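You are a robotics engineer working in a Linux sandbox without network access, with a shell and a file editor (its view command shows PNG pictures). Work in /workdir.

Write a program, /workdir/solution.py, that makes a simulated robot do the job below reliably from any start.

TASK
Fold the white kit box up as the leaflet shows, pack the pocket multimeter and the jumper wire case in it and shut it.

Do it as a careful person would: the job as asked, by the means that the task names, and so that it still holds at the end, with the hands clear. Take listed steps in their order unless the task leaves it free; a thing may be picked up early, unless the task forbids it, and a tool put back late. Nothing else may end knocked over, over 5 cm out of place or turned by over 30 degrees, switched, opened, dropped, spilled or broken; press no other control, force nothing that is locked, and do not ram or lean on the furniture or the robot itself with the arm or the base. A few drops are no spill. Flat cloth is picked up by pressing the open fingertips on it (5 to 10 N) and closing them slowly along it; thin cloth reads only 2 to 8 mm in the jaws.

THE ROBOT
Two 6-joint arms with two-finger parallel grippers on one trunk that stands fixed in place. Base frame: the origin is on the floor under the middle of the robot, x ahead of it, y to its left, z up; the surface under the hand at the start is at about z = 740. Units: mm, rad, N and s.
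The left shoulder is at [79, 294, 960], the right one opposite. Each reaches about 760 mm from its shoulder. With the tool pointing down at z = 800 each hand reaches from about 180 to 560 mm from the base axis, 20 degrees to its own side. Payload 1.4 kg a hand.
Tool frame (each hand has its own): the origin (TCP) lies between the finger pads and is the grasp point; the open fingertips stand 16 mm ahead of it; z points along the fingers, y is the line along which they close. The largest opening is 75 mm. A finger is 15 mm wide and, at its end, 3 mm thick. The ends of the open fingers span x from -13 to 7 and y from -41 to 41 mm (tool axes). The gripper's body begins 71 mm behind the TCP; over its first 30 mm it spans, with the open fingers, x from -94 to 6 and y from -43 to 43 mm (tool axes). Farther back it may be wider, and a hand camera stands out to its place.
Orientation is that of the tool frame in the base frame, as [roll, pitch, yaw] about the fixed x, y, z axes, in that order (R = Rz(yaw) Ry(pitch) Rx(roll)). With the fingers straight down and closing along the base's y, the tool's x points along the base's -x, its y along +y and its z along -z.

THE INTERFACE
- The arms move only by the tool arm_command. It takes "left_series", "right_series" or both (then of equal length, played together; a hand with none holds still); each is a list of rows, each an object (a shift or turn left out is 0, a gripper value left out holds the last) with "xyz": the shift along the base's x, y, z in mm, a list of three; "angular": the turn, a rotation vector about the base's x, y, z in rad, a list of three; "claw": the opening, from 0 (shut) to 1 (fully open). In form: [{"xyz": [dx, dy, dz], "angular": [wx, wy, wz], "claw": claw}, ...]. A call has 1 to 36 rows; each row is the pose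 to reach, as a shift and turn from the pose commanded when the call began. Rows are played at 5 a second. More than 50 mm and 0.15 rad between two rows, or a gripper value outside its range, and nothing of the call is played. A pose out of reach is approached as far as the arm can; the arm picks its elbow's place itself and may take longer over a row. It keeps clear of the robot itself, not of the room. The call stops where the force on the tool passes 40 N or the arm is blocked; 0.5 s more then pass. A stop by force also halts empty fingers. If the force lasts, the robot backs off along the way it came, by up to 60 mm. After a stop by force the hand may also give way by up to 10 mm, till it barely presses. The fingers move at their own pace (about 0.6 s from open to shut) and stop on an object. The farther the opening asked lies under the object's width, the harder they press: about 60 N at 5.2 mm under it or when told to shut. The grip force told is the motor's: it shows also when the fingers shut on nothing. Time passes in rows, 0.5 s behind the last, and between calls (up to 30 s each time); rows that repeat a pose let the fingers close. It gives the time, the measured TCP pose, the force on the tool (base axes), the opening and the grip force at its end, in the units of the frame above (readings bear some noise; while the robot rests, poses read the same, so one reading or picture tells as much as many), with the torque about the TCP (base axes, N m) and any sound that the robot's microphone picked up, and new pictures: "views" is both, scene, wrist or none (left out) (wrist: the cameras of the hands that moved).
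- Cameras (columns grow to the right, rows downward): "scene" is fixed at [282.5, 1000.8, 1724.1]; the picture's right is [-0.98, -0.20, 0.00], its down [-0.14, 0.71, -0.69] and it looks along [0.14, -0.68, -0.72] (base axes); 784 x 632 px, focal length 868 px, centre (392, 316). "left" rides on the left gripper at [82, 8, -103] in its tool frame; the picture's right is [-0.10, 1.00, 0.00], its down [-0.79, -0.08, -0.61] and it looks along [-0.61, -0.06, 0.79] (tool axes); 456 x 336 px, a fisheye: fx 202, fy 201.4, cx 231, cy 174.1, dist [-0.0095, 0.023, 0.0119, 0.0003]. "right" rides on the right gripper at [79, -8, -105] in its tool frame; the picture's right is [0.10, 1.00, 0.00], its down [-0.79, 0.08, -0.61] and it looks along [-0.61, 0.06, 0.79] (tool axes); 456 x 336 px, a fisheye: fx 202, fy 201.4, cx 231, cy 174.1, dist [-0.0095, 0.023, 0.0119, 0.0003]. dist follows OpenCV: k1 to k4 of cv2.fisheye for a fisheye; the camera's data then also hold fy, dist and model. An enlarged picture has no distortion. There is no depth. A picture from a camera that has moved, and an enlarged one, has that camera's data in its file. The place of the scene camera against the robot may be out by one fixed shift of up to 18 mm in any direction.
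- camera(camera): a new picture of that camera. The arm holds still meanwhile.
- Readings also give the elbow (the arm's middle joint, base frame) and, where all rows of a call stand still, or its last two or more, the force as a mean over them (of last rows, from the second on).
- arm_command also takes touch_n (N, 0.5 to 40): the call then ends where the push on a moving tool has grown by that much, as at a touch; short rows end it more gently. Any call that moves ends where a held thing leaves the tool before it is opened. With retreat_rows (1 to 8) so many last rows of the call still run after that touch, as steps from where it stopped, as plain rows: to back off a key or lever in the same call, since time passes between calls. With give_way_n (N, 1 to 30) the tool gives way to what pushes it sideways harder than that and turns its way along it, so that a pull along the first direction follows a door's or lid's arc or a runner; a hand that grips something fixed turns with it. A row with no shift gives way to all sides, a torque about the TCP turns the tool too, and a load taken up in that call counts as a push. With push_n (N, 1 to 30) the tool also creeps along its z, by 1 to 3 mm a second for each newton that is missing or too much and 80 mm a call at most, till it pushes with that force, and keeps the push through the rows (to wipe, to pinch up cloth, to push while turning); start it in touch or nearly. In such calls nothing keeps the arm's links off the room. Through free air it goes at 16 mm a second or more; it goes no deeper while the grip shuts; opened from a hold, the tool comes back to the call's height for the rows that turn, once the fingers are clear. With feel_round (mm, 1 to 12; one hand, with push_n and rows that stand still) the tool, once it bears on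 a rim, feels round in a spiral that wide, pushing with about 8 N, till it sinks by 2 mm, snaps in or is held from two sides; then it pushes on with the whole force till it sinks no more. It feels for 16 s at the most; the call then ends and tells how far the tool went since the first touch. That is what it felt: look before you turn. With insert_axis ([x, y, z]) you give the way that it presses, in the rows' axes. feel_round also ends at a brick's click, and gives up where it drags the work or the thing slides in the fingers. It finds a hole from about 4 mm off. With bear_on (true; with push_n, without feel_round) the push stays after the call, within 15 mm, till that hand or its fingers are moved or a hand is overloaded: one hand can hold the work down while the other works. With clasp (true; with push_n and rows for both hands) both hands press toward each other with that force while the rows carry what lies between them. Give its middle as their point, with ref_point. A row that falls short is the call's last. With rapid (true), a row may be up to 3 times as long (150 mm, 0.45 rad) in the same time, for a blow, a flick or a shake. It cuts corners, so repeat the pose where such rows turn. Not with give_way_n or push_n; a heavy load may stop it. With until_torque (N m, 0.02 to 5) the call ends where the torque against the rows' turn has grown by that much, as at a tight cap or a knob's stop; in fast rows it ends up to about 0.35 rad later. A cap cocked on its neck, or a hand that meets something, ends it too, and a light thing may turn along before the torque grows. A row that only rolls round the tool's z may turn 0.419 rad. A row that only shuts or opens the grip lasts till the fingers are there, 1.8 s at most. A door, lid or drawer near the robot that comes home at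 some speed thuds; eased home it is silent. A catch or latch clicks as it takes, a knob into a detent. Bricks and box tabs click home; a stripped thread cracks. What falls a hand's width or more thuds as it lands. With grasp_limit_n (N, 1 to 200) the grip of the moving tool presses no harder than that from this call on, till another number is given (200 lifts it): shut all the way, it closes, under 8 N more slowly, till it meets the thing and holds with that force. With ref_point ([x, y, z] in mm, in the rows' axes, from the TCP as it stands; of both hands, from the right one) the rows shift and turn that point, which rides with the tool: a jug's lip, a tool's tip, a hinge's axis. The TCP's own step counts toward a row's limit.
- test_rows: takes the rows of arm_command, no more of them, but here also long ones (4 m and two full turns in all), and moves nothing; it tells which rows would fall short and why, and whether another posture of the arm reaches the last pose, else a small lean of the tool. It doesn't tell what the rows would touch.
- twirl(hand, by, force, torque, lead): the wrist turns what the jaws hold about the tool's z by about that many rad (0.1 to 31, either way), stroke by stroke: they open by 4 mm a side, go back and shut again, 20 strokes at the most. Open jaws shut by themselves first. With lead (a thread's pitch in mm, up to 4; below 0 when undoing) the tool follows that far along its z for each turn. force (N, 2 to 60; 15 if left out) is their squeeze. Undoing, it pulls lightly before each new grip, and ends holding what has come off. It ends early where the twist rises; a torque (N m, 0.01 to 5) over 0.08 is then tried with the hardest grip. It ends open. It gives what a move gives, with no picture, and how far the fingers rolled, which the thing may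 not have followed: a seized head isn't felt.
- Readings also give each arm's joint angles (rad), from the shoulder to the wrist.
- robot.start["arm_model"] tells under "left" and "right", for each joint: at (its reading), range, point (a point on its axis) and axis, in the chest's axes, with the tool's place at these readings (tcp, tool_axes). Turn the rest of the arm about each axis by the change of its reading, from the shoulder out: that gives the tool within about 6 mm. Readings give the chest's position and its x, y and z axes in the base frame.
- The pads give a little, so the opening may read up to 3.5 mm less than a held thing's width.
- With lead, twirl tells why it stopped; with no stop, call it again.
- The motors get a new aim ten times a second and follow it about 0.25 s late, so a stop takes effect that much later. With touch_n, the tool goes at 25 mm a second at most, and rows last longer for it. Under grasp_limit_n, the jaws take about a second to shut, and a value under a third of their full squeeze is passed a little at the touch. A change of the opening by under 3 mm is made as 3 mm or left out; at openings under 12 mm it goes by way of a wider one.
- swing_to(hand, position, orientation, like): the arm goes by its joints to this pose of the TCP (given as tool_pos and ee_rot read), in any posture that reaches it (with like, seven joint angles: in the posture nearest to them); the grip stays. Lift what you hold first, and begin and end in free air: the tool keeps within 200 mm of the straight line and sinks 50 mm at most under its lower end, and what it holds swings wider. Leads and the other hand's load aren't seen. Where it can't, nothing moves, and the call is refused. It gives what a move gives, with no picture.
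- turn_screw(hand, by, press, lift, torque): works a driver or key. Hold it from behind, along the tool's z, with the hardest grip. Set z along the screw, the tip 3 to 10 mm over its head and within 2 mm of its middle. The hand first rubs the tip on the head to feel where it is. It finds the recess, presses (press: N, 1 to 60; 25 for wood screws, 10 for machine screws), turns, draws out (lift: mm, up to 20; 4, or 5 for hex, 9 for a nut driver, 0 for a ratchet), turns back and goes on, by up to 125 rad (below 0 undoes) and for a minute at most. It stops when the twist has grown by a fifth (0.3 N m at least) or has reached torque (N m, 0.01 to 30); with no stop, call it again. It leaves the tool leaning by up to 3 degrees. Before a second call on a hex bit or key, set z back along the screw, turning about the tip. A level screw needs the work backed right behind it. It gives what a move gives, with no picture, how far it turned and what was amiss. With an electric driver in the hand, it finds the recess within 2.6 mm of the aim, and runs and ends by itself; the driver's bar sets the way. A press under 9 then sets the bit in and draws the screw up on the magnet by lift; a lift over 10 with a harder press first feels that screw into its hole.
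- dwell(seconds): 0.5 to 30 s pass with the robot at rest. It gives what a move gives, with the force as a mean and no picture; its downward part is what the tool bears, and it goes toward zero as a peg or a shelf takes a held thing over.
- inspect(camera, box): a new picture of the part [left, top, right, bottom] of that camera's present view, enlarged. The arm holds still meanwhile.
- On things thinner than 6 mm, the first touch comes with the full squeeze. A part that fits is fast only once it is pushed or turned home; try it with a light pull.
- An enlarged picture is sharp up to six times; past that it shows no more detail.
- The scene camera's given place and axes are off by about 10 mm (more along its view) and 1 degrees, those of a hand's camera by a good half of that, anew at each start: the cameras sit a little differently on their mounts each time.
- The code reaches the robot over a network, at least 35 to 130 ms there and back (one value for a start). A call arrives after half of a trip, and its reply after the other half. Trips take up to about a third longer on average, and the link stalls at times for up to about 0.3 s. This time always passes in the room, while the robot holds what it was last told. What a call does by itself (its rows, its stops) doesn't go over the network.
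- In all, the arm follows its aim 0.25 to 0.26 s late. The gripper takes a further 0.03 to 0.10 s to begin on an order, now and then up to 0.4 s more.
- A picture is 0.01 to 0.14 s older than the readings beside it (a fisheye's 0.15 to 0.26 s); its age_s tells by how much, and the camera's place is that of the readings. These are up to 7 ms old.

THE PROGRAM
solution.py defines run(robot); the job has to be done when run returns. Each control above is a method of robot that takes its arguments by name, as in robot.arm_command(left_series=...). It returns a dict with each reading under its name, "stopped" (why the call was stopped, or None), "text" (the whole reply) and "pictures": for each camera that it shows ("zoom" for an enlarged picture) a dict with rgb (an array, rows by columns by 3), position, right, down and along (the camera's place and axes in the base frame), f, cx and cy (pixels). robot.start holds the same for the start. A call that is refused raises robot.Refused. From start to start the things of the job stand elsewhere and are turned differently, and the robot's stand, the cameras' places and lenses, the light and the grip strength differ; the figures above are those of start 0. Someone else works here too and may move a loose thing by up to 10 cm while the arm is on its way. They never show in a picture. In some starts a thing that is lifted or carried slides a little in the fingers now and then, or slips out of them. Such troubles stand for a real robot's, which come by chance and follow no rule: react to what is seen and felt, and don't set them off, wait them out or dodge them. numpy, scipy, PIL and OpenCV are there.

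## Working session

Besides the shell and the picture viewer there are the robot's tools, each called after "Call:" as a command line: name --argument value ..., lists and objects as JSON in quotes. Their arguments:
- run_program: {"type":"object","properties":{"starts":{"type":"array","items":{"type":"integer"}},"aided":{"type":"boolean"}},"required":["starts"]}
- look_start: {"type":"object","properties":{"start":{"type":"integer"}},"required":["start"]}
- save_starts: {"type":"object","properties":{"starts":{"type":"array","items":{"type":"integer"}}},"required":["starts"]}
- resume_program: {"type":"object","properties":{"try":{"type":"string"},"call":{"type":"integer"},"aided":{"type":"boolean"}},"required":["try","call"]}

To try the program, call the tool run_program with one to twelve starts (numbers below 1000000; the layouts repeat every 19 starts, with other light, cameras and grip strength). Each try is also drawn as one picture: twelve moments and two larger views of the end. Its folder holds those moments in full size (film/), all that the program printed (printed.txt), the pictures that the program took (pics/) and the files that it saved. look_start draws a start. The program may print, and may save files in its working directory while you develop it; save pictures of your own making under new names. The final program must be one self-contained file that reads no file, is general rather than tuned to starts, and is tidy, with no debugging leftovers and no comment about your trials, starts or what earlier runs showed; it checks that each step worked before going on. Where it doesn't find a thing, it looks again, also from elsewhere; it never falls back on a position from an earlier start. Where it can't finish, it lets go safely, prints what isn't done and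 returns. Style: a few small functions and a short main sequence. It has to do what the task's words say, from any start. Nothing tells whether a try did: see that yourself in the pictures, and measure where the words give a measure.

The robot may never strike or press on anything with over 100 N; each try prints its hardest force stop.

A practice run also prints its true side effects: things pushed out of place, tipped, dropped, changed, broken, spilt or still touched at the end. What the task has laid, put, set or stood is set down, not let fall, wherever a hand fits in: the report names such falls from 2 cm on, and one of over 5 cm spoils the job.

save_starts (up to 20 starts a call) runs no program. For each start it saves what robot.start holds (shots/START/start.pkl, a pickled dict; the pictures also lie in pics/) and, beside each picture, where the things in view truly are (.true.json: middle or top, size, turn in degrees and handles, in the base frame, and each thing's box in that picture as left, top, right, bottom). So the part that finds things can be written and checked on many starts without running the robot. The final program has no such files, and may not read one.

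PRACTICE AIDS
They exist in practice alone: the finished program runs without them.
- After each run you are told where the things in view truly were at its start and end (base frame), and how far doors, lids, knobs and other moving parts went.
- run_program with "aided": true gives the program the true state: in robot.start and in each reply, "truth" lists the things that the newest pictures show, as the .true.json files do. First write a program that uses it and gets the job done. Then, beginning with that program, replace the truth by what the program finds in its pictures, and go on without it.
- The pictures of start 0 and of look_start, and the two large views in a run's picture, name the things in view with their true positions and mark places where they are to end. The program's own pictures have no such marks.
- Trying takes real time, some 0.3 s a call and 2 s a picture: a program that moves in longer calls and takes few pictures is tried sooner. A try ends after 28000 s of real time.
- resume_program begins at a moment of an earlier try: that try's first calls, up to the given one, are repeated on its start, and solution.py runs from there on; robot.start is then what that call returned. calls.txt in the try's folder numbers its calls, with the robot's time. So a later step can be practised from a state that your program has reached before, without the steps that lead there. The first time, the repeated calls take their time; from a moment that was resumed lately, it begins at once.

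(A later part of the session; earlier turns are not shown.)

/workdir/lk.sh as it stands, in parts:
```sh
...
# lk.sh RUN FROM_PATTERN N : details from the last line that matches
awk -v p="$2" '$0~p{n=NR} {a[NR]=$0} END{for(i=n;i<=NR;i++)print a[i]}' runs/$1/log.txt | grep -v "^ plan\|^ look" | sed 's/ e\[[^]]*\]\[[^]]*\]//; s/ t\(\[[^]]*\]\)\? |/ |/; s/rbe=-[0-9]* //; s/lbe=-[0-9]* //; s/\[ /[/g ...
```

```bash
cd /workdir && grep -c . runs/091_start14/calls.txt; grep -il "click" runs/091_start*/*.txt; grep -i "heard\|click" runs/091_start14/*.txt | cut -c1-200 | head; echo; grep -i "heard\|click" runs/091_start5/*.txt | cut -c1-250 | head; cat dev/aid.py | head -150
```

```text
1556
runs/091_start10/log.txt
runs/091_start11/log.txt
runs/091_start13/log.txt
runs/091_start17/log.txt
runs/091_start18/log.txt
runs/091_start4/log.txt
runs/091_start5/log.txt
runs/091_start7/log.txt
runs/091_start8/log.txt

runs/091_start5/log.txt:TEXT heard: click, click
# development harness: builds the namespace from src/*.py and compares with the truth where it is given
import glob,pickle,os,json,time,sys
for f in sorted(glob.glob('/workdir/src/*.py')): exec(compile(open(f).read(),f,'exec'))
np.set_printoptions(suppress=True,precision=1,linewidth=200)
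RIG=[None]; QUIET=[' ']; PEEK=[True]; FITS=[]
def fmt(a):
    if isinstance(a,(float,np.floating)): return round(float(a),1)
    if isinstance(a,tuple): return tuple(fmt(x) for x in a)
    if isinstance(a,dict): return {k:fmt(v) for k,v in a.items()}
    return a
def debug(*a):
    line=' '.join(str(fmt(x)) for x in a)
    if line[0] not in QUIET and not BATCH[0]: print(line,flush=True)
    if LOGFILE[0]: open(LOGFILE[0],'a').write(line+'\n')
LOGFILE=[None]; BATCH=[False]
_print=print
def print(*a,**k):
    if LOGFILE[0] and not k: open(LOGFILE[0],'a').write('PRINT '+' '.join(map(str,a))+'\n')
    _print(*a,**k)
def describe(o):
    if isinstance(o,np.ndarray) and o.shape==(4,4): return f'@{o[0,3]:.0f},{o[1,3]:.0f},{heading(o):.0f}'
    if isinstance(o,Step): return f"z{np.round(o.pose[:3,2],2).tolist()} x{np.round(o.pose[:3,0],2).tolist()}".replace(' ','')
    if isinstance(o,tuple): return ' '.join(str(describe(x)) for x in o)
    return fmt(o)
TRUTH={}; HIDE=[]
def true_box(reply):
    new={t['name'].replace('white kit box','').strip() or 'base':t for t in reply.get('truth') or []}
    TRUTH.update(new)
    if 'base' not in TRUTH: return None
    ang={k:t['now'] for k,t in TRUTH.items() if 'now' in t}
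    b=TRUTH['base']; x0=np.r_[b['centre'][:2],b['yaw']]
    flat=Box(pose(),ang)
    loc=[];tgt=[]
    for k,t in new.items():
        if 'pivot' in t:
            a=flat.crease(k); loc.append((a[:3,3],a[:3,2])); tgt.append(t['pivot'])
    def res(x):
        B=on_table(*x); out=[x[:2]-x0[:2],[(x[2]-x0[2])*.7]]
        for (p,a),t in zip(loc,tgt): out.append(np.cross(apply(B,p)-t,B[:3,:3]@a))
        return np.concatenate(out)
    return Box(on_table(*least_squares(res,x0).x),ang)
SHORT=lambda k:''.join(w[0] for w in k.split())+('' if k!='lid flap' else 'p')
LONG={SHORT(k):k for k in PANELS}
def place_of(box): return f"{box.frame[0,3]:.0f},{box.frame[1,3]:.0f},{heading(box.frame):.1f}"
def show(box): return place_of(box)+' '+' '.join(f'{SHORT(k)}={v:.0f}' for k,v in box.angles.items() if abs(v)>1)
def off(rig,box):
    "truth where it differs from the belief"
    if box is None: return ''
    d=inverse(rig.box.frame)@box.frame
    return f"| d{d[0,3]:.0f},{d[1,3]:.0f},{heading(d):.1f} "+(f"z{TRUTH['base']['centre'][2]} " if TRUTH['base']['centre'][2]>742 else '')+' '.join(f'{SHORT(k)}={v:.0f}' for k,v in box.angles.items() if abs(v-rig.box.angles[k])>2.5)
def debug_reply(rig,reply):
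    rig.reply=reply
    for l in reply['text'].split('\n'):
        if not re.match('left|right|chest|time|stop',l): debug('TEXT',l[:150])
RES=[]
def debug_fit(picture,pixels,fitting,surprise,res):
    RES.append((fitting.mean(),np.median(np.abs(res)),surprise))
    FITS.append(f'{fitting.sum()}/{len(fitting)}s{surprise:.0f}')
    if LOGFILE[0] and hasattr(picture,'number'):
        im=cv2.resize(picture.rgb,None,fx=2,fy=2).astype('u1')[...,::-1].copy()
        for p,f in zip(pixels,fitting): cv2.circle(im,tuple(np.int32((2*p+.5)*8)),10,(255,0,0) if f else (0,0,255),-1,cv2.LINE_AA,3)
        cv2.imwrite(f'fit{picture.number:03d}.jpg',im)
def fits():
    s=' '.join(FITS); FITS.clear(); return s
def debug_look(rig,picture): debug(' look',picture.number,fits(),show(rig.box),off(rig,rig.seen))
_init=Picture.__init__
def _picture(self,rig,hand):
    robot=rig.robot
    class Spy:
        def camera(s,**k):
            r=robot.camera(**k); rig.seen=true_box(r); return r
        def dwell(s,**k): return robot.dwell(**k)
    rig.robot=Spy()
    try: _init(self,rig,hand)
    finally: rig.robot=robot
    rig.shots=self.number=getattr(rig,'shots',0)+1
    if LOGFILE[0]: pickle.dump(({**vars(self),'rgb':self.rgb.astype('f2')},dump(rig),rig.seen and (rig.seen.frame,rig.seen.angles)),open(f'shot{self.number:03d}.pkl','wb'))
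Picture.__init__=_picture
def peek(rig,tag,hand):
    box=true_box(rig.robot.camera(camera=hand)) if PEEK[0] and TRUTH and tag[0]!=' ' else None
    a=rig.arms[hand]; B=inverse(rig.box.frame); e=B[:3,:3]@(a.pose[:3,3]-a.step.pose[:3,3]); de=np.degrees(B[:3,:3]@rotvec(a.pose[:3,:3]@a.step.pose[:3,:3].T))
    s=f"{hand[0]} {apply(B@a.pose,(5,a.width/2,16))}{apply(B@a.pose,(5,-a.width/2,16))} e{e}{de} w{a.width} F{np.round(rig.reply[hand+'_contact_force']).astype(int)} t{np.round(np.degrees(a.trim)).astype(int) if a.trim.any() else ''}"
    debug(f" [{rig.reply['time_s']}]",tag,' '.join(s.split()),off(rig,box))
def key(r): return '/workdir/dev/states/'+'_'.join(f'{v:.1f}' for v in [r['time_s'],*r['left_tool_pos'],*r['right_tool_pos'],*r['left_ee_rot'][:0]])+'.pkl'
def nums(f): return np.array(os.path.basename(f)[:-4].split('_'),float)
def dump(rig):
    D={k:v for k,v in vars(rig).items() if k not in('robot','arms','belief','things','seen','reply')}
    return D,{h:{**vars(a),'step':tuple(a.step)} for h,a in rig.arms.items()},(rig.belief.mean,rig.belief.spread),{k:tuple(b) for k,b in rig.things.items()},TRUTH
def restore(rig,S):
    vars(rig).update(S[0]); rig.belief.update(*S[2]); rig.things={k:Block(*b) for k,b in S[3].items()}; TRUTH.update(S[4])
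    for h,a in S[1].items(): vars(rig.arms[h]).update(a); rig.arms[h].step=Step(*a['step'])
def debug_done(rig,what):
    "a checkpoint"
    debug(f"[{rig.reply['time_s']}] #{getattr(rig,'shots',0)}",what,fits(),'>',*[f'{SHORT(k)}={v:.0f}' for k,v in rig.box.angles.items() if abs(v-LAST.get(k,0))>2.5],place_of(rig.box),off(rig,getattr(rig,'seen',None)))
    LAST.update(rig.box.angles)
    if LOGFILE[0]: pickle.dump(dump(rig),open(key(rig.reply),'wb'))
    if LOGFILE[0] and STOP and STOP[0] in what:
        STOP[1]-=1
        if STOP[1]<=0: raise Enough
class Enough(Exception): pass
STOP=[]
_Rig,_run=Rig,run
def job(rig):
    global Rig,STAGES
    Rig=lambda robot: rig; keep=STAGES
    def first(rig):
        if rig.table is None: survey(rig); debug_done(rig,'survey')
    STAGES=(('finding the things',first),)+STAGES[1:]
    try: _run(rig.robot)
    finally: Rig,STAGES=_Rig,keep
def go(robot,stop=None,count=1,f=None,batch=False):
    BATCH[0]=batch
    if stop: STOP[:]=[stop,count]
    try: (f or job)(begin(robot))
    except Enough: pass
    except Failed as e: print('FAILED',e)
LAST={}
def begin(robot):
    rig=Rig(robot); RIG[0]=rig; rig.reply=robot.start; LOGFILE[0]='log.txt'
    if robot.start['time_s']>0:
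        near=[f for f in sorted(glob.glob('/workdir/dev/states/*.pkl'),key=os.path.getmtime) if (np.abs(nums(f)-nums(key(robot.start)))<[1.5]+[.6]*6).all()]
        restore(rig,pickle.load(open(near[-1],'rb'))); LAST.update(rig.box.angles)
    return rig
def debug_travel(rig,hand,way,room):
    if room<4: rig.clearance(hand,way,working=False); debug('travel',hand,room,rig.tightest)
def debug_plan(what,choice,room_of):
    if choice is not None:
        r=room_of(choice); debug('plan' if r<3 else ' plan',what,describe(choice),r,RIG[0].tightest)

def debug_stop(rig,hand,reply,part):
    arm=rig.arms[hand]; row=re.search(r'row (\d+)',reply['stopped'] or reply['text']); k=min(int(row[1]),len(part))-1 if row else 0
    q=joints_for(hand,part[k][0]); m=joints_for(hand,arm.reading)
    debug('STOP',reply['time_s'],(reply['stopped'] or '')[11:75],[l[-32:] for l in reply['text'].split('\n') if 'reach' in l],f'{k+1}/{len(part)}','q',np.round(np.degrees(q)).astype(int),'dq',np.round(np.degrees(q-m)).astype(int),'gap',round(np.linalg.norm(part[k][0][:3,3]-arm.reading[:3,3])),'F',np.round(reply[hand+'_contact_force']).astype(int))
```

```bash
cd /workdir && for s in 4 5 7 8 10 11 13 17 18; do echo "== $s"; grep -B6 -A2 "TEXT heard" runs/091_start$s/log.txt | grep -v "^ plan\|^ look" | sed 's/ e\[[^]]*\]\[[^]]*\]//; s/\[[^]]*\]\[[^]]*\]//' | cut -c1-110; done; cat runs/091_start14/printed.txt | tail -20 | cut -c1-300
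```

```text
== 4
 [714.5] propped l  w12.8 F[ 2 0 20] t | d2,-1,-0.0 
 [725.4] push l  w12.4 F[ 1 1 19] t | d2,-2,-0.3 
TEXT heard: click, click
 [730.9] press r  w0.0 F[ 0 0 25] t[0 0 1 0 0 0] | d2,-2,-0.3 wt=83 iw=97
== 5
 [683.4] push l  w15.0 F[ 1 2 17] t | d-1,-3,0.4 ls=89 wt=70 iw=106
 [684.9] push l  w20.1 F[ 0 2 19] t | d-1,-3,0.4 ls=89 wt=70 iw=108
 [686.2] push l  w14.6 F[ 1 2 18] t | d-1,-3,0.4 ls=89 wt=70 iw=108
 [687.6] push l  w23.6 F[-1 4 21] t | d-1,-3,0.4 ls=89 wt=70 iw=109
 [689.1] push l  w12.2 F[ 0 4 20] t | d-1,-3,0.4 ls=89 wt=70 iw=109
 [694.8] seated l  w12.2 F[-1 1 20] t | d-1,-3,0.4 ls=89 wt=70 iw=108
TEXT heard: click, click
 [696.3] push l  w18.9 F[ 0 3 20] t | d-1,-3,0.4 ls=89 wt=80 iw=100
== 7
 [745.7] seated l  w13.1 F[ 0 4 20] t | d-5,-2,-0.0 ls=92 wt=70 iw=109
 [747.0] push l  w18.6 F[ 0 4 21] t | d-5,-2,-0.0 ls=92 wt=70 iw=110
 [748.5] push l  w12.4 F[ 0 4 21] t | d-5,-2,-0.1 ls=92 wt=70 iw=109
 [752.0] push l  w16.6 F[ 0 4 21] t | d-5,-2,-0.0 ls=92 wt=66 iw=113
 [758.0] press r  w0.0 F[ 2 2 28] t[0 0 0 0 0 0] | d-5,-2,-0.0 ls=92 wt=71 iw=108
 [759.3] push l  w16.8 F[ 0 4 20] t | d-5,-2,-0.0 ls=92 wt=72 iw=107
TEXT heard: click, click
 [760.6] push l  w19.1 F[ 0 4 22] t | d-5,-2,-0.0 ls=92 wt=80 iw=100
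== 8
 [770.7] propped l  w12.7 F[ 0 2 20] t | d-6,2,0.5 rfe=90 fw=91 wt=58
 [781.2] push l  w12.4 F[ 0 0 19] t | d-8,1,0.2 rfe=90 fw=90 wt=57
 [785.6] press r  w0.0 F[ 1 0 24] t | d-8,1,0.2 rfe=90 fw=90 wt=70 iw=109
TEXT heard: click, click
 [786.9] push l  w16.1 F[ 1 1 18] t | d-8,1,0.2 rfe=90 fw=90 wt=84 iw=96
== 10
 [746.9] propped l  w12.8 F[ 0 1 18] t | d8,2,1.0 
 [757.8] push l  w12.5 F[ 0 2 19] t | d7,1,0.6 ls=90
 [764.4] press r  w0.0 F[ 0 1 24] t[0 0 0 0 0 0] | d7,1,0.6 ls=90 wt=70 iw=109
 [765.9] push l  w16.1 F[ 0 1 19] t | d7,1,0.6 ls=90 wt=70 iw=109
TEXT heard: click, click
 [767.5] push l  w20.0 F[-1 4 19] t | d7,1,0.6 ls=90 wt=80 iw=100
== 11
 [1019.7] propped l  w12.6 F[ 0 1 18] t | d3,-2,0.2 fw=90 wt=72 iw=108
 [1030.5] push l  w12.6 F[ 0 1 18] t | d2,-2,-0.2 fw=90 wt=73 iw=106
TEXT heard: click, click
 [1036.0] press r  w0.0 F[-1 0 24] t[0 0 0 0 0 0] | d2,-2,-0.2 fw=90 wt=89 iw=91
== 13
 [973.4] push l  w12.4 F[ 2 2 19] t | d-2,-2,-0.5 lfe=90 fw=90 wt=70 iw=109
 [976.8] push l  w19.6 F[ 0 2 20] t | d-2,-2,-0.5 lfe=90 fw=90 wt=65 iw=115
 [984.3] press r  w0.0 F[ 0 0 26] t[0 0 0 1 0 1] | d-2,-2,-0.5 lfe=90 fw=90 wt=71 iw=109
 [985.6] push l  w19.6 F[ 2 2 19] t | d-2,-2,-0.5 lfe=90 fw=90 wt=71 iw=109
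 [986.8] push l  w19.6 F[ 1 2 19] t | d-2,-2,-0.5 lfe=90 fw=90 wt=71 iw=108
 [988.1] push l  w14.1 F[ 1 2 19] t | d-2,-2,-0.5 lfe=90 fw=90 wt=72 iw=107
TEXT heard: click, click
 [989.6] push l  w24.0 F[ 1 3 20] t | d-2,-2,-0.5 lfe=90 fw=90 wt=82 iw=98
== 17
 [678.3] propped l  w12.6 F[ 1 1 19] t | d9,3,0.2 ls=89 fw=91 wt=59
 [689.4] push l  w12.4 F[ 1 1 19] t | d9,4,0.4 ls=89 fw=90 wt=57
 [696.0] press r  w0.0 F[ 0 -1 23] t[0 0 0 0 0 0] | d9,4,0.3 ls=89 fw=90 wt=70 iw=108
TEXT heard: click, click
 [697.5] push l  w15.4 F[-1 2 18] t | d9,4,0.3 ls=89 fw=90 wt=80 iw=100
== 18
 [740.1] push l  w12.4 F[ 0 2 19] t | d4,1,0.1 ls=92 fw=90 wt=57
 [747.7] press r  w0.0 F[ 1 0 23] t[0 0 0 0 0 0] | d4,1,0.0 ls=92 fw=90 wt=70 iw=108
 [749.2] push l  w15.5 F[ 0 2 19] t | d4,1,0.0 ls=92 fw=90 wt=70 iw=109
 [750.6] push l  w19.1 F[ 0 1 19] t | d4,1,0.0 ls=92 fw=90 wt=76 iw=104
TEXT heard: click, click
 [751.9] push l  w14.8 F[ 0 1 18] t | d4,1,0.0 ls=92 fw=90 wt=82 iw=97
Trying again, as the pocket multimeter slipped out.
Trying again, as the left side lies too low to be taken.
Stopped, as the front wall is not in its place. Not done: folding the box up, packing it, shutting it
```

```bash
cd /workdir && awk '/fold_ear right back ear/{f=1} f{print}' runs/091_start17/log.txt | sed 's/ e\[[^]]*\]\[[^]]*\]//; s/ rs=9.*lbe=[0-9]*//; s/\[ /[/g' | cut -c1-170 | head -90
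```

```text
[827.0] #37 fold_ear right back ear 163/174s1 160/174s1 > rbe=88 376,58,1.0 | d6,4,0.3 
 plan raise the right lid wing left 80 0 -1 12.6 leaflet
 look 38 167/190s1 377,60,1.0 fw=91 wt=78 iw=101 | d6,1,0.3 
 [841.6]  closed l [121.6 205.5 -10.2][74.9 205.3 -6.5] w46.8 F[6 -2 22] t[0 0 -1 1 0 0] 
STOP 852.2 row 15 (left hand): the arm was blocked (hand on something outsi [] 15/15 q [13  42 117  26  88 -77] dq [0  5  5 15 -6  3] gap 140 F [-1  0  1]
 [853.1] rocked l [122.5 205.4 10.1][105.8 205.5 4.5] w17.6 F[-2 1 -1] t | d6,1,0.3 rlw=6
 [863.8]  closed l [121.4 205.6 -10.4][74.1 205.1 -6.7] w47.4 F[7 -1 23] t[0 0 0 0 0 0] 
STOP 874.0 row 15 (left hand): the arm was blocked (hand on something outsi [] 15/15 q [13  42 118  26  89 -77] dq [0  6  5 15 -6  3] gap 139 F [1 -1  0]
 [874.8] rocked l [119.4 206.9 10. ][102.4 206.9 4.2] w18.0 F[-2 2 0] t | d6,2,0.5 rlw=10
 [885.5]  closed l [120.3 204.5 -10.3][74.8 204.4 -6.7] w45.6 F[4 -1 23] t[0 0 0 0 0 0] 
STOP 895.8 row 15 (left hand): the arm was blocked (hand on something outsi [] 15/15 q [13  42 117  26  89 -77] dq [0  6  4 15 -6  3] gap 132 F [-2  0  3]
 [896.6] rocked l [114.3 205.5 8.1][97.8 205.6 2.7] w17.4 F[2 -1 -1] t | d6,2,0.4 rlw=12
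 [907.1]  closed l [120.3 205.6 -10. ][74.2 205.3 -6.5] w46.2 F[6 -2 24] t[0 0 0 0 0 0] 
STOP 917.8 row 15 (left hand): the arm was blocked (hand on something outsi [] 15/15 q [13  42 118  26  89 -77] dq [0  6  4 16 -6  3] gap 140 F [1 0 0]
 [918.7] rocked l [121.8 205.2 9.9][105.2 205.4 4. ] w17.6 F[0 0 2] t | d8,4,-0.1 rlw=14
 [931.4]  closed l [122.5 205.5 -10.1][73.1 205.3 -6.4] w49.6 F[9 -2 23] t[0 0 0 0 0 0] 
STOP 942.0 row 15 (left hand): the arm was blocked (hand on something outsi [] 15/15 q [13  41 118  26  89 -77] dq [0  5  5 16 -6  3] gap 137 F [0  0 -1]
 [942.9] rocked l [119.1 205. 9.1][102.4 205.2 3.5] w17.6 F[3 0 0] t | d7,4,0.1 rlw=15
 plan bend the right lid wing left 80 0 -1 9.4 leaflet
 look 39 161/193s1 378,63,0.8 fw=91 wt=78 iw=101 rlw=13 | d6,1,0.2 rlw=15
PRINT Trying again, as the right lid wing lies too low to be taken.
 plan look z[0.0,-0.0,-1.0]x[-0.01,1.0,-0.0] 25.0 strain
[962.2] #40 bend right lid wing 145/158s2 144/159s2 > rlw=16 378,60,0.9 | d6,3,0.1 fw=90
 plan raise the right lid wing left 80 0 -1 10.7 leaflet
 plan hold the box z[-0.01,0.71,-0.71]x[-1.0,-0.02,-0.0] 23.6 strain
STOP 965.3  ['; short by 5.0 mm and 0.105 rad)'] 6/26 q [52  22 123  -3  80 -40] dq [-4  -5  10  18 -12   7] gap 131 F [0 -2  0]
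 look 41 163/188s1 378,63,0.9 fw=93 wt=78 iw=101 rlw=14 | d6,1,0.2 fw=90
 [990.0]  closed l [119.6 205.3 -10.5][73.2 205.1 -6.8] w46.6 F[5 0 24] t[0 0 0 0 0 0] 
STOP 1001.2 row 15 (left hand): the arm was blocked; the commanded pose is n [] 15/15 q [13  42 118  26  89 -78] dq [0  5  5 15 -6  3] gap 135 F [1 1 1]
 [1002.0] rocked l [118.7 205.3 8.1][102.6 205.3 2.7] w17.0 F[2 0 -1] t | d9,2,-0.5 fw=90 rlw=17
 [1014.7]  closed l [124.7 205.7 -10.4][73. 205.6 -6.7] w51.8 F[9 -1 24] t[0 0 0 0 0 0] 
STOP 1025.6 row 15 (left hand): the arm was blocked (hand on something outsi [] 15/15 q [13  42 117  26  88 -78] dq [1  5  5 17 -5  3] gap 143 F [3 -1  2]
 [1026.4] rocked l [123.9 206.8 8.8][110. 206.8 3.9] w14.8 F[2 -3 -1] t | d12,4,-0.7 fw=90 rlw=17
 [1038.1]  closed l [127. 205.4 -10.3][73.5 205.3 -6.7] w53.6 F[7 -1 23] t[0 0 0 0 0 0] 
STOP 1045.7 row 9 (left hand): the arm was blocked (hand on something outsid [] 9/9 q [12  46 111  33  87 -78] dq [1  7  5 16 -6  3] gap 148 F [1 -1  3]
 [1046.6] rocked l [130.7 208.2 10.2][111.8 208.2 4.8] w19.6 F[0 0 0] t | d12,3,0.4 fw=90
 [1057.8]  closed l [125.7 204.8 -9.9][73.6 204.6 -6.1] w52.2 F[7 -1 21] t[0 1 0 0 0 0] 
STOP 1068.0 row 15 (left hand): the arm was blocked (hand on something outsi [] 15/15 q [13  42 117  26  89 -78] dq [0  5  5 17 -6  3] gap 142 F [2 0 3]
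 [1068.8] rocked l [123.6 206.7 10.7][106.2 206.6 4.5] w18.4 F[-3 0 1] t | d11,3,0.6 fw=90 rlw=18
 [1079.3]  closed l [123.3 205.3 -9.9][75.6 204.9 -6.2] w47.8 F[8 -1 21] t[0 1 -1 1 0 0] 
STOP 1090.0 row 15 (left hand): the arm was blocked (hand on something outsi [] 15/15 q [13  42 117  27  89 -78] dq [0  5  5 15 -5  3] gap 135 F [-2  0  2]
 [1090.8] rocked l [117.6 204.8 6.9][103.7 204.7 2.4] w14.6 F[-3 1 0] t | d14,4,0.3 fw=90 rlw=18
 plan bend the right lid wing left 80 0 -1 7.7 leaflet
 look 42 163/193s2 384,66,0.9 fw=93 wt=78 iw=101 rlw=16 | d7,1,0.3 fw=90
 [1112.8]  pinched l [72.6 210.8 28.7][70.3 210.8 29.1] w2.4 F[-1 0 0] t 
 [1117.0] in l [71.4 210.4 23.2][58.8 210.4 15.4] w14.8 F[0 0 3] t | d-13,7,1.0 fw=90 rlw=96
 [1129.8] peak l [40.4 211.5 -3.5][20. 211.4 -2.5] w20.4 F[3 0 8] t | d-28,1,7.8 fw=90 rlw=69
 plan look z[0.0,-0.0,-1.0]x[-0.02,1.0,-0.0] 25.0 strain
 box [354.   64.    7.9] 0.31
[1135.9] #43 bend right lid wing 8/150s2 126/129s5 125/128s1 > rlw=53 353,63,6.9 | d5,3,0.3 lbe=87 fw=90 rlw=69
 plan move the box right side left 0 0 -1 25.0 strain
STOP 1140.9  ['m; short by 18.0 mm and 0.0 rad)'] 9/11 q [42  45 103  -3  58  48] dq [-1 -6 11 18  9 -9] gap 106 F [0 0 0]
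 look 44 138/164s2 352,64,6.6 fw=91 wt=78 iw=101 rlw=53 | d6,2,0.7 
 plan look z[-0.0,-0.0,-1.0]x[0.03,1.0,-0.0] 21.1 joints
[1167.3] #45 carried 160/166s1 163/166s1 > lbe=88 383,56,-1.0 | d6,5,0.2 
 plan bend the right lid wing left 80 0 -1 15.6 leaflet
 plan hold the box z[0.01,0.71,-0.71]x[-1.0,0.02,-0.0] 22.3 strain
 look 46 169/195s1 383,58,-1.0 fw=92 wt=77 iw=101 rlw=54 | d6,3,0.1 
 [1205.9]  pinched l [89.8 207.5 13.6][87.8 207.5 13.8] w2.0 F[2 0 -3] t 
 [1210.3] in l [71. 212. 16.7][58. 211.9 8.9] w15.2 F[3 0 0] t | d4,6,2.4 rlw=119
 [1223.1] peak l [55.5 210.8 -0.2][33.1 210.7 -0.2] w22.4 F[2 0 8] t | d4,6,2.4 rlw=172
 plan look z[-0.0,-0.0,-1.0]x[0.02,1.0,-0.0] 25.0 strain
[1229.1] #47 bend right lid wing 165/172s2 169/172s1 > rlw=97 381,61,1.3 | d6,3,0.3 fw=90 rlw=172
 plan raise the left lid wing left -80 0 1 20.4 stand
 look 48 153/185s2 378,64,1.5 fw=92 wt=78 iw=101 rlw=103 | d8,0,0.0 fw=90 rlw=172
 [1243.3]  closed l [-76.8 207.2 -1.7][-128.5 207.6 -4.6] w51.8 F[-6 0 16] t[0 0 0 0 0 0] 
 [1253.5] rocked l [-91. 208.2 -1.6][-124.8 208.3 9.6] w35.6 F[-8 1 14] t[0 0 0 0 0 0] | d8,0,0.0 fw=90 rlw=172 llw=23
 [1264.5]  closed l [-78.5 207.1 -2.1][-127.6 207.4 -4.9] w49.2 F[-6 1 16] t[0 0 0 0 0 0] 
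 [1276.3] rocked l [-90.1 207.9 -1.1][-122.1 208. 13.2] w35.0 F[-8 0 9] t[0 0 0 0 0 0] | d9,0,-0.1 fw=90 rlw=172 llw=38
 [1289.8]  closed l [-80.3 206.2 -1.9][-126. 206.7 -4.7] w45.8 F[-7 0 17] t[1 0 0 -1 1 0] 
 [1301.8] rocked l [-90.4 207.3 -0.2][-120. 207.5 13. ] w32.4 F[-6 -1 12] t[1 0 0 -1 1 0] | d9,-0,-0.2 fw=90 rlw=172 llw=47
 plan bend the left lid wing left -65 0 -1 25.0 strain
 look 49 91/94s1 378,62,1.3 fw=92 wt=77 iw=101 rlw=103 llw=21 | d8,2,-0.0 fw=90 rlw=172
 [1325.2]  pinched l [-94.4 210.8 29. ][-92.2 210.8 29.3] w2.2 F[-4 0 -1] t 
 [1329.5] in l [-75.7 210.6 25.3][-62.5 210.6 16.9] w15.6 F[0 0 1] t | d9,2,-0.3 fw=90 llw=121
 [1341.8] peak l [-45.5 218.9 0.8][-23.7 219.3 1.6] w21.8 F[1 0 0] t | d9,2,-0.3 fw=90 llw=81
 plan look z[0.0,-0.0,-1.0]x[-0.02,1.0,-0.0] 25.0 strain
[1351.3] #50 bend left lid wing 146/147s3 143/148s0 > rlw=102 llw=78 380,61,0.9 | d7,2,0.1 rbe=87 fw=90
 plan bend the left lid wing left -65 0 -1 25.0 strain
 look 51 105/107s1 379,61,1.1 fw=93 wt=78 iw=101 rlw=103 llw=78 | d7,2,-0.0 rbe=87 fw=90
 [1371.6]  pinched l [-93.6 211.5 26. ][-91.2 211.5 26.2] w2.4 F[-1 0 0] t 
 [1375.8] in l [-74.5 210.8 22.1][-62.1 210.9 14.3] w14.6 F[-3 0 1] t | d8,2,-0.2 rbe=87 fw=90 llw=130
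 [1388.2] peak l [-44.2 218.5 0. ][-22.6 218.9 0.9] w21.6 F[1 0 -1] t | d8,2,-0.2 rbe=87 fw=90 llw=82
 plan look z[0.0,-0.0,-1.0]x[-0.02,1.0,-0.0] 25.0 strain
[1397.7] #52 bend left lid wing 139/147s2 139/147s0 > llw=82 380,61,0.8 | d8,2,0.2 rbe=87 fw=90
 plan bend the left lid wing left -65 0 -1 25.0 strain
 look 53 107/110s1 379,61,1.0 fw=93 wt=78 iw=101 rlw=102 llw=82 | d8,3,-0.0 rbe=87 fw=90
 [1417.1]  pinched l [-88.8 211.3 27.6][-84.9 211.3 28.1] w4.0 F[-2 1 3] t 
 [1421.4] in l [-73.4 210.4 22.5][-60.6 210.5 14.6] w15.0 F[-2 1 2] t | d8,3,-0.1 rbe=87 fw=90 llw=130
 [1433.7] peak l [-44. 218.8 0.4][-23.2 219.2 1.3] w20.8 F[0 0 0] t | d8,3,-0.1 rbe=87 fw=90 llw=82
```

```bash
cd /workdir && for s in 4 5 7 8 10 11 13 17 18; do echo "== $s"; awk '/plan bend the (left|right) lid wing/{f=1} /bend_flap|raise the lid flap|raise the left lid/{f=0} f{print}' runs/091_start$s/log.txt | grep -v "look\|pinched" | sed 's/ e\[[^]]*\]\[[^]]*\]//; s/ rs=9.*lbe=[0-9]*//; s/\[ /[/g; s/ fw=90//; s/ [0-9]*\/[0-9]*s[0-9]*//g; s/ [rl]be=[0-9]*//g' | cut -c1-120 | head -12; done
```

```text
== 4
 plan bend the right lid wing left 65 0 -1 25.0 strain
 [1020.7] in l [66.1 226.7 16.7][53.1 226.5 9. ] w15.2 F[0 0 2] t | d-26,3,1.9 rlw=94
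 [1033.5] peak l [44.1 224.7 -3. ][23.3 224.5 -2.2] w20.8 F[3 0 9] t | d-36,-1,5.5 rlw=71
 box [360.   64.   -6.2] 0.27
[1039.5] #38 bend right lid wing > rlw=54 356,60,-1.3 | d1,1,0.3 
 plan move the box right side left 0 0 -1 23.2 joints
STOP 1044.0  ['; short by 5.0 mm and 0.017 rad)'] 7/11 q [55  34 123 -12  91 -52] dq [0 -4 10 16 -2  4] gap 123 F [0 -1 
[1069.5] #40 carried > 389,51,-6.2 | d-1,1,-0.1 wt=80
 plan bend the right lid wing left 65 0 -1 25.0 strain
 plan hold the box z[0.06,0.57,-0.82]x[-0.99,0.11,-0.0] 22.1 strain
 [1110.9] in l [71.9 226.2 15.9][59. 226.1 7.9] w15.2 F[4 1 0] t | d-2,3,2.1 wt=80 rlw=120
 [1123.6] peak l [56.1 225.3 -0.6][34.1 225.2 -0.6] w22.0 F[2 0 10] t | d-2,3,2.0 wt=80 rlw=172
== 5
 plan bend the right lid wing left 65 0 -1 25.0 strain
PRINT Trying again, as the right lid wing lies too low to be taken.
[955.1] #40 bend right lid wing > rlw=14 382,54,-0.8 | d-1,1,0.5
 plan raise the right lid wing left 65 0 -1 25.0 strain
 plan hold the box z[0.01,0.71,-0.71]x[-1.0,0.01,-0.0] 21.9 stand
STOP 959.0  ['; short by 8.0 mm and 0.052 rad)'] 10/26 q [34  19 113  14  82 -19] dq [-20  -8  16   1 -16   4] gap 147 F
 [983.6]  closed l [120.5 221.8 -8.8][72.1 221.5 -5. ] w48.6 F[7 -1 24] t[0 0 0 0 0 0] 
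STOP 994.3 row 15 (left hand): the arm was blocked (hand on something outsi [] 15/15 q [11  43 116  29  89 -74] dq [0  5
 [995.1] rocked l [116.7 222.9 8.6][100.4 222.8 3.2] w17.2 F[0 0 0] t | d1,0,-0.1 rlw=16
 [1005.3]  closed l [125. 222. -8.9][72.4 221.5 -4.9] w52.7 F[8 -1 24] t[0 0 0 0 0 0] 
STOP 1016.0 row 15 (left hand): the arm was blocked (hand on something outsi [] 15/15 q [11  43 116  29  89 -74] dq [0  
 [1016.8] rocked l [119.9 223.1 10.1][103. 223. 4.2] w17.9 F[-1 0 1] t | d1,0,0.1 rlw=17
== 7
 plan bend the right lid wing left 50 0 1 9.5 leaflet
 [1028.9] in l [53.4 223.2 11.3][66.3 223.2 18.9] w15.0 F[1 0 2] t | d-35,0,1.1 rlw=91
 [1041.6] peak l [23. 224.4 -1.3][43.5 224.5 -2.2] w20.5 F[2 0 8] t | d-41,-5,6.0 rlw=66
 box [357.   58.    3.7] 0.43
[1051.7] #42 bend right lid wing > rlw=52 357,57,3.6 | d-6,2,-0.0
 plan move the box left side left 0 0 1 25.0 strain
STOP 1056.6  ['m; short by 10.0 mm and 0.0 rad)'] 8/11 q [56  31 123  -9  89 -55] dq [0 -6  9 21 -1  4] gap 121 F [0 0 0
[1082.9] #44 carried > 382,55,-1.7 | d-6,1,-0.3 rlw=54
 plan bend the right lid wing left 65 0 -1 25.0 strain
 plan hold the box z[0.02,0.71,-0.71]x[-1.0,0.03,-0.0] 22.0 strain
 [1116.4] in l [75.4 224.2 17.1][62.7 224.3 9.1] w15.0 F[4 0 0] t | d-7,1,0.8 rlw=121
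 [1129.1] peak l [49.7 223.8 2.7][28.1 223.7 3.2] w21.6 F[2 0 12] t | d-7,1,0.9 rlw=172
== 8
 plan bend the right lid wing left 65 0 -1 25.0 strain
PRINT Trying again, as the card does not lie flat in the jaws.
 box [357.  61.   3.] 0.47
[1070.4] #46 bend right lid wing > rlw=24 356,59,2.4 | d-6,6,0.6 rfe=90 wt=82 iw=97 rlw=29
 plan move the box right side left 0 0 -1 25.0 strain
STOP 1079.1  [' short by 22.0 mm and 0.105 rad)'] 25/26 q [-34   2  86  79  90   4] dq [-30 -12  21  -9 -26 -19] gap 120
[1103.5] #48 carried > 378,50,-1.9 | d-8,6,0.4 rfe=90 fw=89 wt=82 iw=97 rlw=29
 plan bend the right lid wing left 65 0 -1 25.0 strain
 plan hold the box z[0.02,0.71,-0.71]x[-1.0,0.03,-0.0] 23.1 strain
 [1145.2] in l [74.9 223.4 19.2][62.2 223.3 11.3] w15.0 F[6 1 0] t | d-9,3,1.3 rfe=90 fw=89 wt=82 iw=97 rlw=122
 [1157.8] peak l [48.1 224.3 2.6][26.5 224.2 3.2] w21.6 F[2 -1 12] t | d-10,3,1.3 rfe=90 fw=89 wt=82 iw=97 rlw=172
[1163.7] #50 bend right lid wing > rlw=103 377,54,-0.9 | d-8,3,0.3 rfe=90 fw=89 wt=82 iw=97 rlw=172
== 10
 plan bend the right lid wing left 80 0 -1 10.8 leaflet
PRINT Trying again, as the card does not lie flat in the jaws.
STOP 1027.2  [' short by 20.0 mm and 0.087 rad)'] 25/26 q [-36  -1  87  73  90   0] dq [-36 -11  24 -13 -34 -24] gap 144
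[1041.2] #44 bend right lid wing > rlw=24 357,40,10.4 | d3,4,1.0 
 plan move the box right side left 0 0 -1 25.0 strain
[1056.6] #46 carried > 376,53,4.4 | d5,5,0.5 rlw=26
 plan bend the right lid wing left 80 0 -1 8.5 leaflet
 plan hold the box z[-0.05,0.71,-0.71]x[-1.0,-0.08,-0.0] 25.0 strain
 [1098.5] in l [76. 208.3 20. ][62.8 208.3 11.6] w15.6 F[3 0 0] t | d5,4,1.4 rlw=122
 [1111.2] peak l [47.3 210.3 3.5][25.1 210.2 4.1] w22.2 F[1 0 11] t | d5,4,1.4 rlw=172
[1117.3] #48 bend right lid wing > rlw=102 374,56,5.1 | d6,2,0.5 rlw=172
 plan move the box right side left 0 0 -1 25.0 strain
== 11
 plan bend the right lid wing left 65 0 -1 25.0 strain
PRINT Trying again, as the card does not lie flat in the jaws.
[1319.0] #50 bend right lid wing > rlw=32 365,51,3.7 | d-2,-1,0.8 wt=87 iw=92 rlw=29
 plan move the box right side left 0 0 -1 25.0 strain
STOP 1326.1  [' short by 23.0 mm and 0.105 rad)'] 25/26 q [-35   1  86  77  91  -2] dq [-33 -13  23 -11 -30 -21] gap 135
[1350.6] #52 carried > 377,52,-2.1 | d-1,-1,-0.2 fw=89 wt=87 iw=92
 plan bend the right lid wing left 65 0 -1 25.0 strain
 plan hold the box z[0.03,0.71,-0.71]x[-1.0,0.04,-0.0] 22.4 strain
 [1393.5] in l [74.8 223.6 17. ][61.7 223.5 8.9] w15.4 F[5 0 0] t | d0,-3,0.6 fw=89 wt=87 iw=92 rlw=122
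 [1406.2] peak l [48.9 223.4 1.1][27.1 223.4 1.7] w21.8 F[1 -1 12] t | d0,-3,0.8 fw=89 wt=87 iw=92 rlw=172
[1412.2] #54 bend right lid wing > rlw=102 374,57,-1.1 | d1,-4,-0.3 fw=89 wt=87 iw=92 rlw=172
 plan move the box right side left 0 0 -1 25.0 strain
== 13
 plan bend the right lid wing left 65 0 -1 19.6 joints
 [1271.4] in l [71. 225.3 22.1][57.8 225.1 13.9] w15.5 F[2 -1 4] t | d-29,0,1.5 lfe=90 rlw=84
 [1284.1] peak l [40.8 223.8 -6.1][19.5 223.6 -5. ] w21.4 F[2 0 9] t | d-41,-8,7.0 lfe=90 rlw=67
 box [372.   55.  -10.2] 0.28
[1290.0] #45 bend right lid wing > rlw=51 368,51,-4.2 | d-5,-0,0.2 lfe=90
 plan move the box right side left 0 0 -1 20.1 joints
STOP 1294.3  ['; short by 9.0 mm and 0.035 rad)'] 7/11 q [58  34 123 -14  96 -50] dq [1 -4  9 16 -1  5] gap 118 F [0 0 0
[1319.5] #47 carried > 395,55,-9.9 | d-5,-2,-0.2 lfe=90
 plan bend the right lid wing left 65 0 -1 25.0 strain
 plan hold the box z[-0.24,0.66,-0.71]x[-0.94,-0.34,-0.0] 22.8 right side
 [1351.9] in l [74.2 225. 16.2][61. 224.9 8. ] w15.5 F[5 -1 0] t | d-8,-1,1.2 lfe=90 rlw=120
 [1364.6] peak l [61.8 224.5 -1.1][38.8 224.4 -1.6] w23.0 F[4 1 6] t | d-9,-1,1.7 lfe=90 rlw=163
== 17
 plan bend the right lid wing left 80 0 -1 9.4 leaflet
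PRINT Trying again, as the right lid wing lies too low to be taken.
[962.2] #40 bend right lid wing > rlw=16 378,60,0.9 | d6,3,0.1
 plan raise the right lid wing left 80 0 -1 10.7 leaflet
 plan hold the box z[-0.01,0.71,-0.71]x[-1.0,-0.02,-0.0] 23.6 strain
STOP 965.3  ['; short by 5.0 mm and 0.105 rad)'] 6/26 q [52  22 123  -3  80 -40] dq [-4  -5  10  18 -12   7] gap 131 F [
 [990.0]  closed l [119.6 205.3 -10.5][73.2 205.1 -6.8] w46.6 F[5 0 24] t[0 0 0 0 0 0] 
STOP 1001.2 row 15 (left hand): the arm was blocked; the commanded pose is n [] 15/15 q [13  42 118  26  89 -78] dq [0  
 [1002.0] rocked l [118.7 205.3 8.1][102.6 205.3 2.7] w17.0 F[2 0 -1] t | d9,2,-0.5 rlw=17
 [1014.7]  closed l [124.7 205.7 -10.4][73. 205.6 -6.7] w51.8 F[9 -1 24] t[0 0 0 0 0 0] 
STOP 1025.6 row 15 (left hand): the arm was blocked (hand on something outsi [] 15/15 q [13  42 117  26  88 -78] dq [1  
 [1026.4] rocked l [123.9 206.8 8.8][110. 206.8 3.9] w14.8 F[2 -3 -1] t | d12,4,-0.7 rlw=17
== 18
 plan bend the right lid wing left 65 0 -1 25.0 strain
 [1030.3] in l [60.6 225.6 15.8][48.4 225.5 8.9] w14.0 F[-2 0 4] t | d-32,2,1.1 wt=81 iw=98 rlw=95
 [1043.1] peak l [45.4 225. -1.9][23.3 224.9 -1.2] w22.1 F[2 0 8] t | d-41,-2,4.1 wt=81 iw=98 rlw=65
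 box [348.   61.   -3.9] 0.27
[1049.2] #42 bend right lid wing > rlw=52 344,58,1.5 | d3,1,0.4 wt=81 iw=98
 plan move the box right side left 0 0 -1 24.0 joints
STOP 1053.9  ['m; short by 12.0 mm and 0.0 rad)'] 8/11 q [54  30 125 -11  87 -58] dq [0 -7  9 21 -1  4] gap 120 F [0 -1 
[1080.2] #44 carried > 382,50,-2.1 | d4,2,-0.0 wt=81 iw=98
 plan bend the right lid wing left 65 0 -1 25.0 strain
 plan hold the box z[0.03,0.71,-0.71]x[-1.0,0.04,-0.0] 22.7 strain
 [1120.5] in l [76.2 223.2 19.8][63.5 223.2 11.7] w15.0 F[6 0 0] t | d3,1,1.2 wt=81 iw=98 rlw=122
 [1133.2] peak l [60.2 224.3 0.9][38.1 224.2 0.6] w22.1 F[3 0 9] t | d2,1,1.4 wt=81 iw=98 rlw=172
```

```bash
cd /workdir && grep -h "STOP.*blocked" runs/08[4-9]*/log.txt runs/09*/log.txt | sed 's/STOP [0-9.]* row [0-9]* (\(.\)[a-z]* hand): the arm was blocked\(.\{0,12\}\).*\[\] /\1\2 /; s/\[ /[/g; s/  */ /g' | awk '{k=$0; print k}' | sort | awk 'NR%4==0' | head -40; grep -rh "was blocked" runs/*/printed.txt runs/*/calls.txt 2>/dev/null | cut -c1-400 | sort | uniq | head -5; sed -n 300,306p runs/091_start17/calls.txt | cut -c1-250
```

```text
l (hand on so 15/15 q [-5 47 109 35 93 79] dq [0 6 5 14 5 -3] gap 134 F [-1 0 1]
l (hand on so 15/15 q [11 43 115 29 89 -75] dq [0 6 4 15 -6 2] gap 130 F [-1 0 1]
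l (hand on so 15/15 q [11 43 116 29 89 -74] dq [0 5 5 15 -5 3] gap 132 F [-1 0 1]
l (hand on so 15/15 q [13 41 118 26 89 -77] dq [0 5 5 16 -6 3] gap 137 F [0 0 -1]
l (hand on so 15/15 q [13 42 117 26 89 -78] dq [0 5 5 17 -6 3] gap 142 F [2 0 3]
l (hand on so 15/15 q [29 52 97 31 81 -61] dq [1 6 5 14 -3 2] gap 141 F [-1 2 3]
l (hand on so 15/15 q [30 52 98 31 81 -61] dq [0 7 4 11 -3 2] gap 127 F [0 0 0]
l (hand on so 2/2 q [-5 46 109 29 92 82] dq [0 6 5 15 6 -3] gap 142 F [1 0 1]
l (hand on so 2/2 q [11 44 114 29 84 -79] dq [0 6 5 15 -6 3] gap 141 F [0 0 1]
l (hand on so 2/2 q [12 40 124 13 89 -80] dq [1 5 4 15 -6 4] gap 138 F [1 0 0]
l (hand on so 2/2 q [18 50 108 4 86 -51] dq [0 6 3 13 -2 2] gap 129 F [-1 0 0]
l (hand on so 2/2 q [26 50 100 31 96 103] dq [1 6 4 14 2 -3] gap 141 F [0 1 0]
l (hand on so 25/25 q [-3 42 117 15 91 78] dq [0 5 5 15 5 -4] gap 138 F [-1 -1 2]
l (hand on so 25/25 q [11 37 126 15 89 -75] dq [0 5 5 15 -4 2] gap 132 F [1 0 0]
l (hand on so 25/25 q [11 39 123 16 88 -80] dq [0 5 5 14 -4 2] gap 131 F [-2 1 1]
l (hand on so 25/25 q [11 40 123 18 86 -79] dq [0 5 5 16 -4 3] gap 136 F [0 0 0]
l (hand on so 25/25 q [18 41 120 17 91 79] dq [0 5 5 14 5 -3] gap 134 F [0 0 1]
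l (hand on so 25/25 q [26 44 112 18 97 104] dq [1 5 4 16 2 -3] gap 142 F [-2 1 4]
l (hand on so 25/25 q [35 52 101 29 91 -57] dq [1 6 5 14 -9 3] gap 142 F [-1 1 2]
l (hand on so 9/9 q [12 46 111 33 87 -78] dq [1 7 5 16 -6 3] gap 148 F [1 -1 3]
l (hand on so 9/9 q [22 57 88 47 92 100] dq [1 6 5 15 3 -3] gap 136 F [3 -2 0]
l (hand on so 9/9 q [29 57 86 43 78 -68] dq [1 6 5 14 -3 2] gap 138 F [3 -2 -1]
l (hand on so 9/9 q [29 58 85 45 77 -68] dq [1 6 5 14 -3 2] gap 139 F [3 -2 4]
l (hand on so 9/9 q [29 58 86 44 77 -69] dq [1 6 5 14 -3 2] gap 137 F [2 -1 0]
l (hand on so 9/9 q [29 59 84 44 78 -69] dq [1 7 5 12 -4 2] gap 141 F [1 0 0]
l (hand on so 9/9 q [29 59 85 43 78 -69] dq [1 7 5 14 -4 2] gap 146 F [2 -1 1]
l; the comman 15/15 q [-5 47 109 36 93 79] dq [0 6 5 14 5 -3] gap 131 F [1 0 1]
l; the comman 25/25 q [18 41 120 17 91 79] dq [0 5 5 15 5 -3] gap 136 F [1 -1 0]
STOP stopped in row 12 (left hand): the arm was blocked; the commanded pose []
STOP stopped in row 12 (right hand): the arm was blocked (hand on something outside); the commanded pose is now the measured one []
STOP stopped in row 13 (left hand): the arm was blocked (hand on something outside); the commanded pose is now the measured one []
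STOP stopped in row 13 (left hand): the arm was blocked; the commanded pose is now the measured one []
STOP stopped in row 14 (left hand): the arm was blocked (hand on something outside); the commanded pose is now the measured one []
300 635.1 s dwell
301 635.2 s camera
302 639.0 s arm_command
303 640.5 s arm_command
304 641.7 s arm_command
305 645.1 s arm_command
306 646.3 s dwell
```

```bash
cd /workdir && cat dev/nipsum.py; python dev/nipsum.py 091 | cut -c1-230
```

```text
import sys,glob,re
for d in sorted(glob.glob(f'runs/{sys.argv[1]}_*')):
    print(d); out=''
    for l in open(d+'/log.txt'):
        if re.match(' ?plan raise the (right|left|wall|lid f)',l): name=''.join(w[0] for w in l.split()[3:-6] if w not in '') ; out=' '.join(l.split()[3:-1])[:44]
        elif ' closed ' in l: out+=' c'+re.search(r' w([\d.]+)',l)[1][:2]
        elif ' rocked ' in l: out+=' r'+re.search(r' w([\d.]+)',l)[1][:2].strip('.')
        elif l.startswith('STOP'): out+=' STOP'
        elif ' nip ' in l: print(' ',out,'=>',re.sub(r'-?\d+,-?\d+,[-\d.]+','',l.split('>')[1]).strip()[:30].replace(' | d',' |')); out=''
runs/091_start10
runs/091_start11
runs/091_start13
runs/091_start14
runs/091_start17
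runs/091_start18
runs/091_start3
runs/091_start4
runs/091_start5
runs/091_start7
runs/091_start8
runs/091_start9
```

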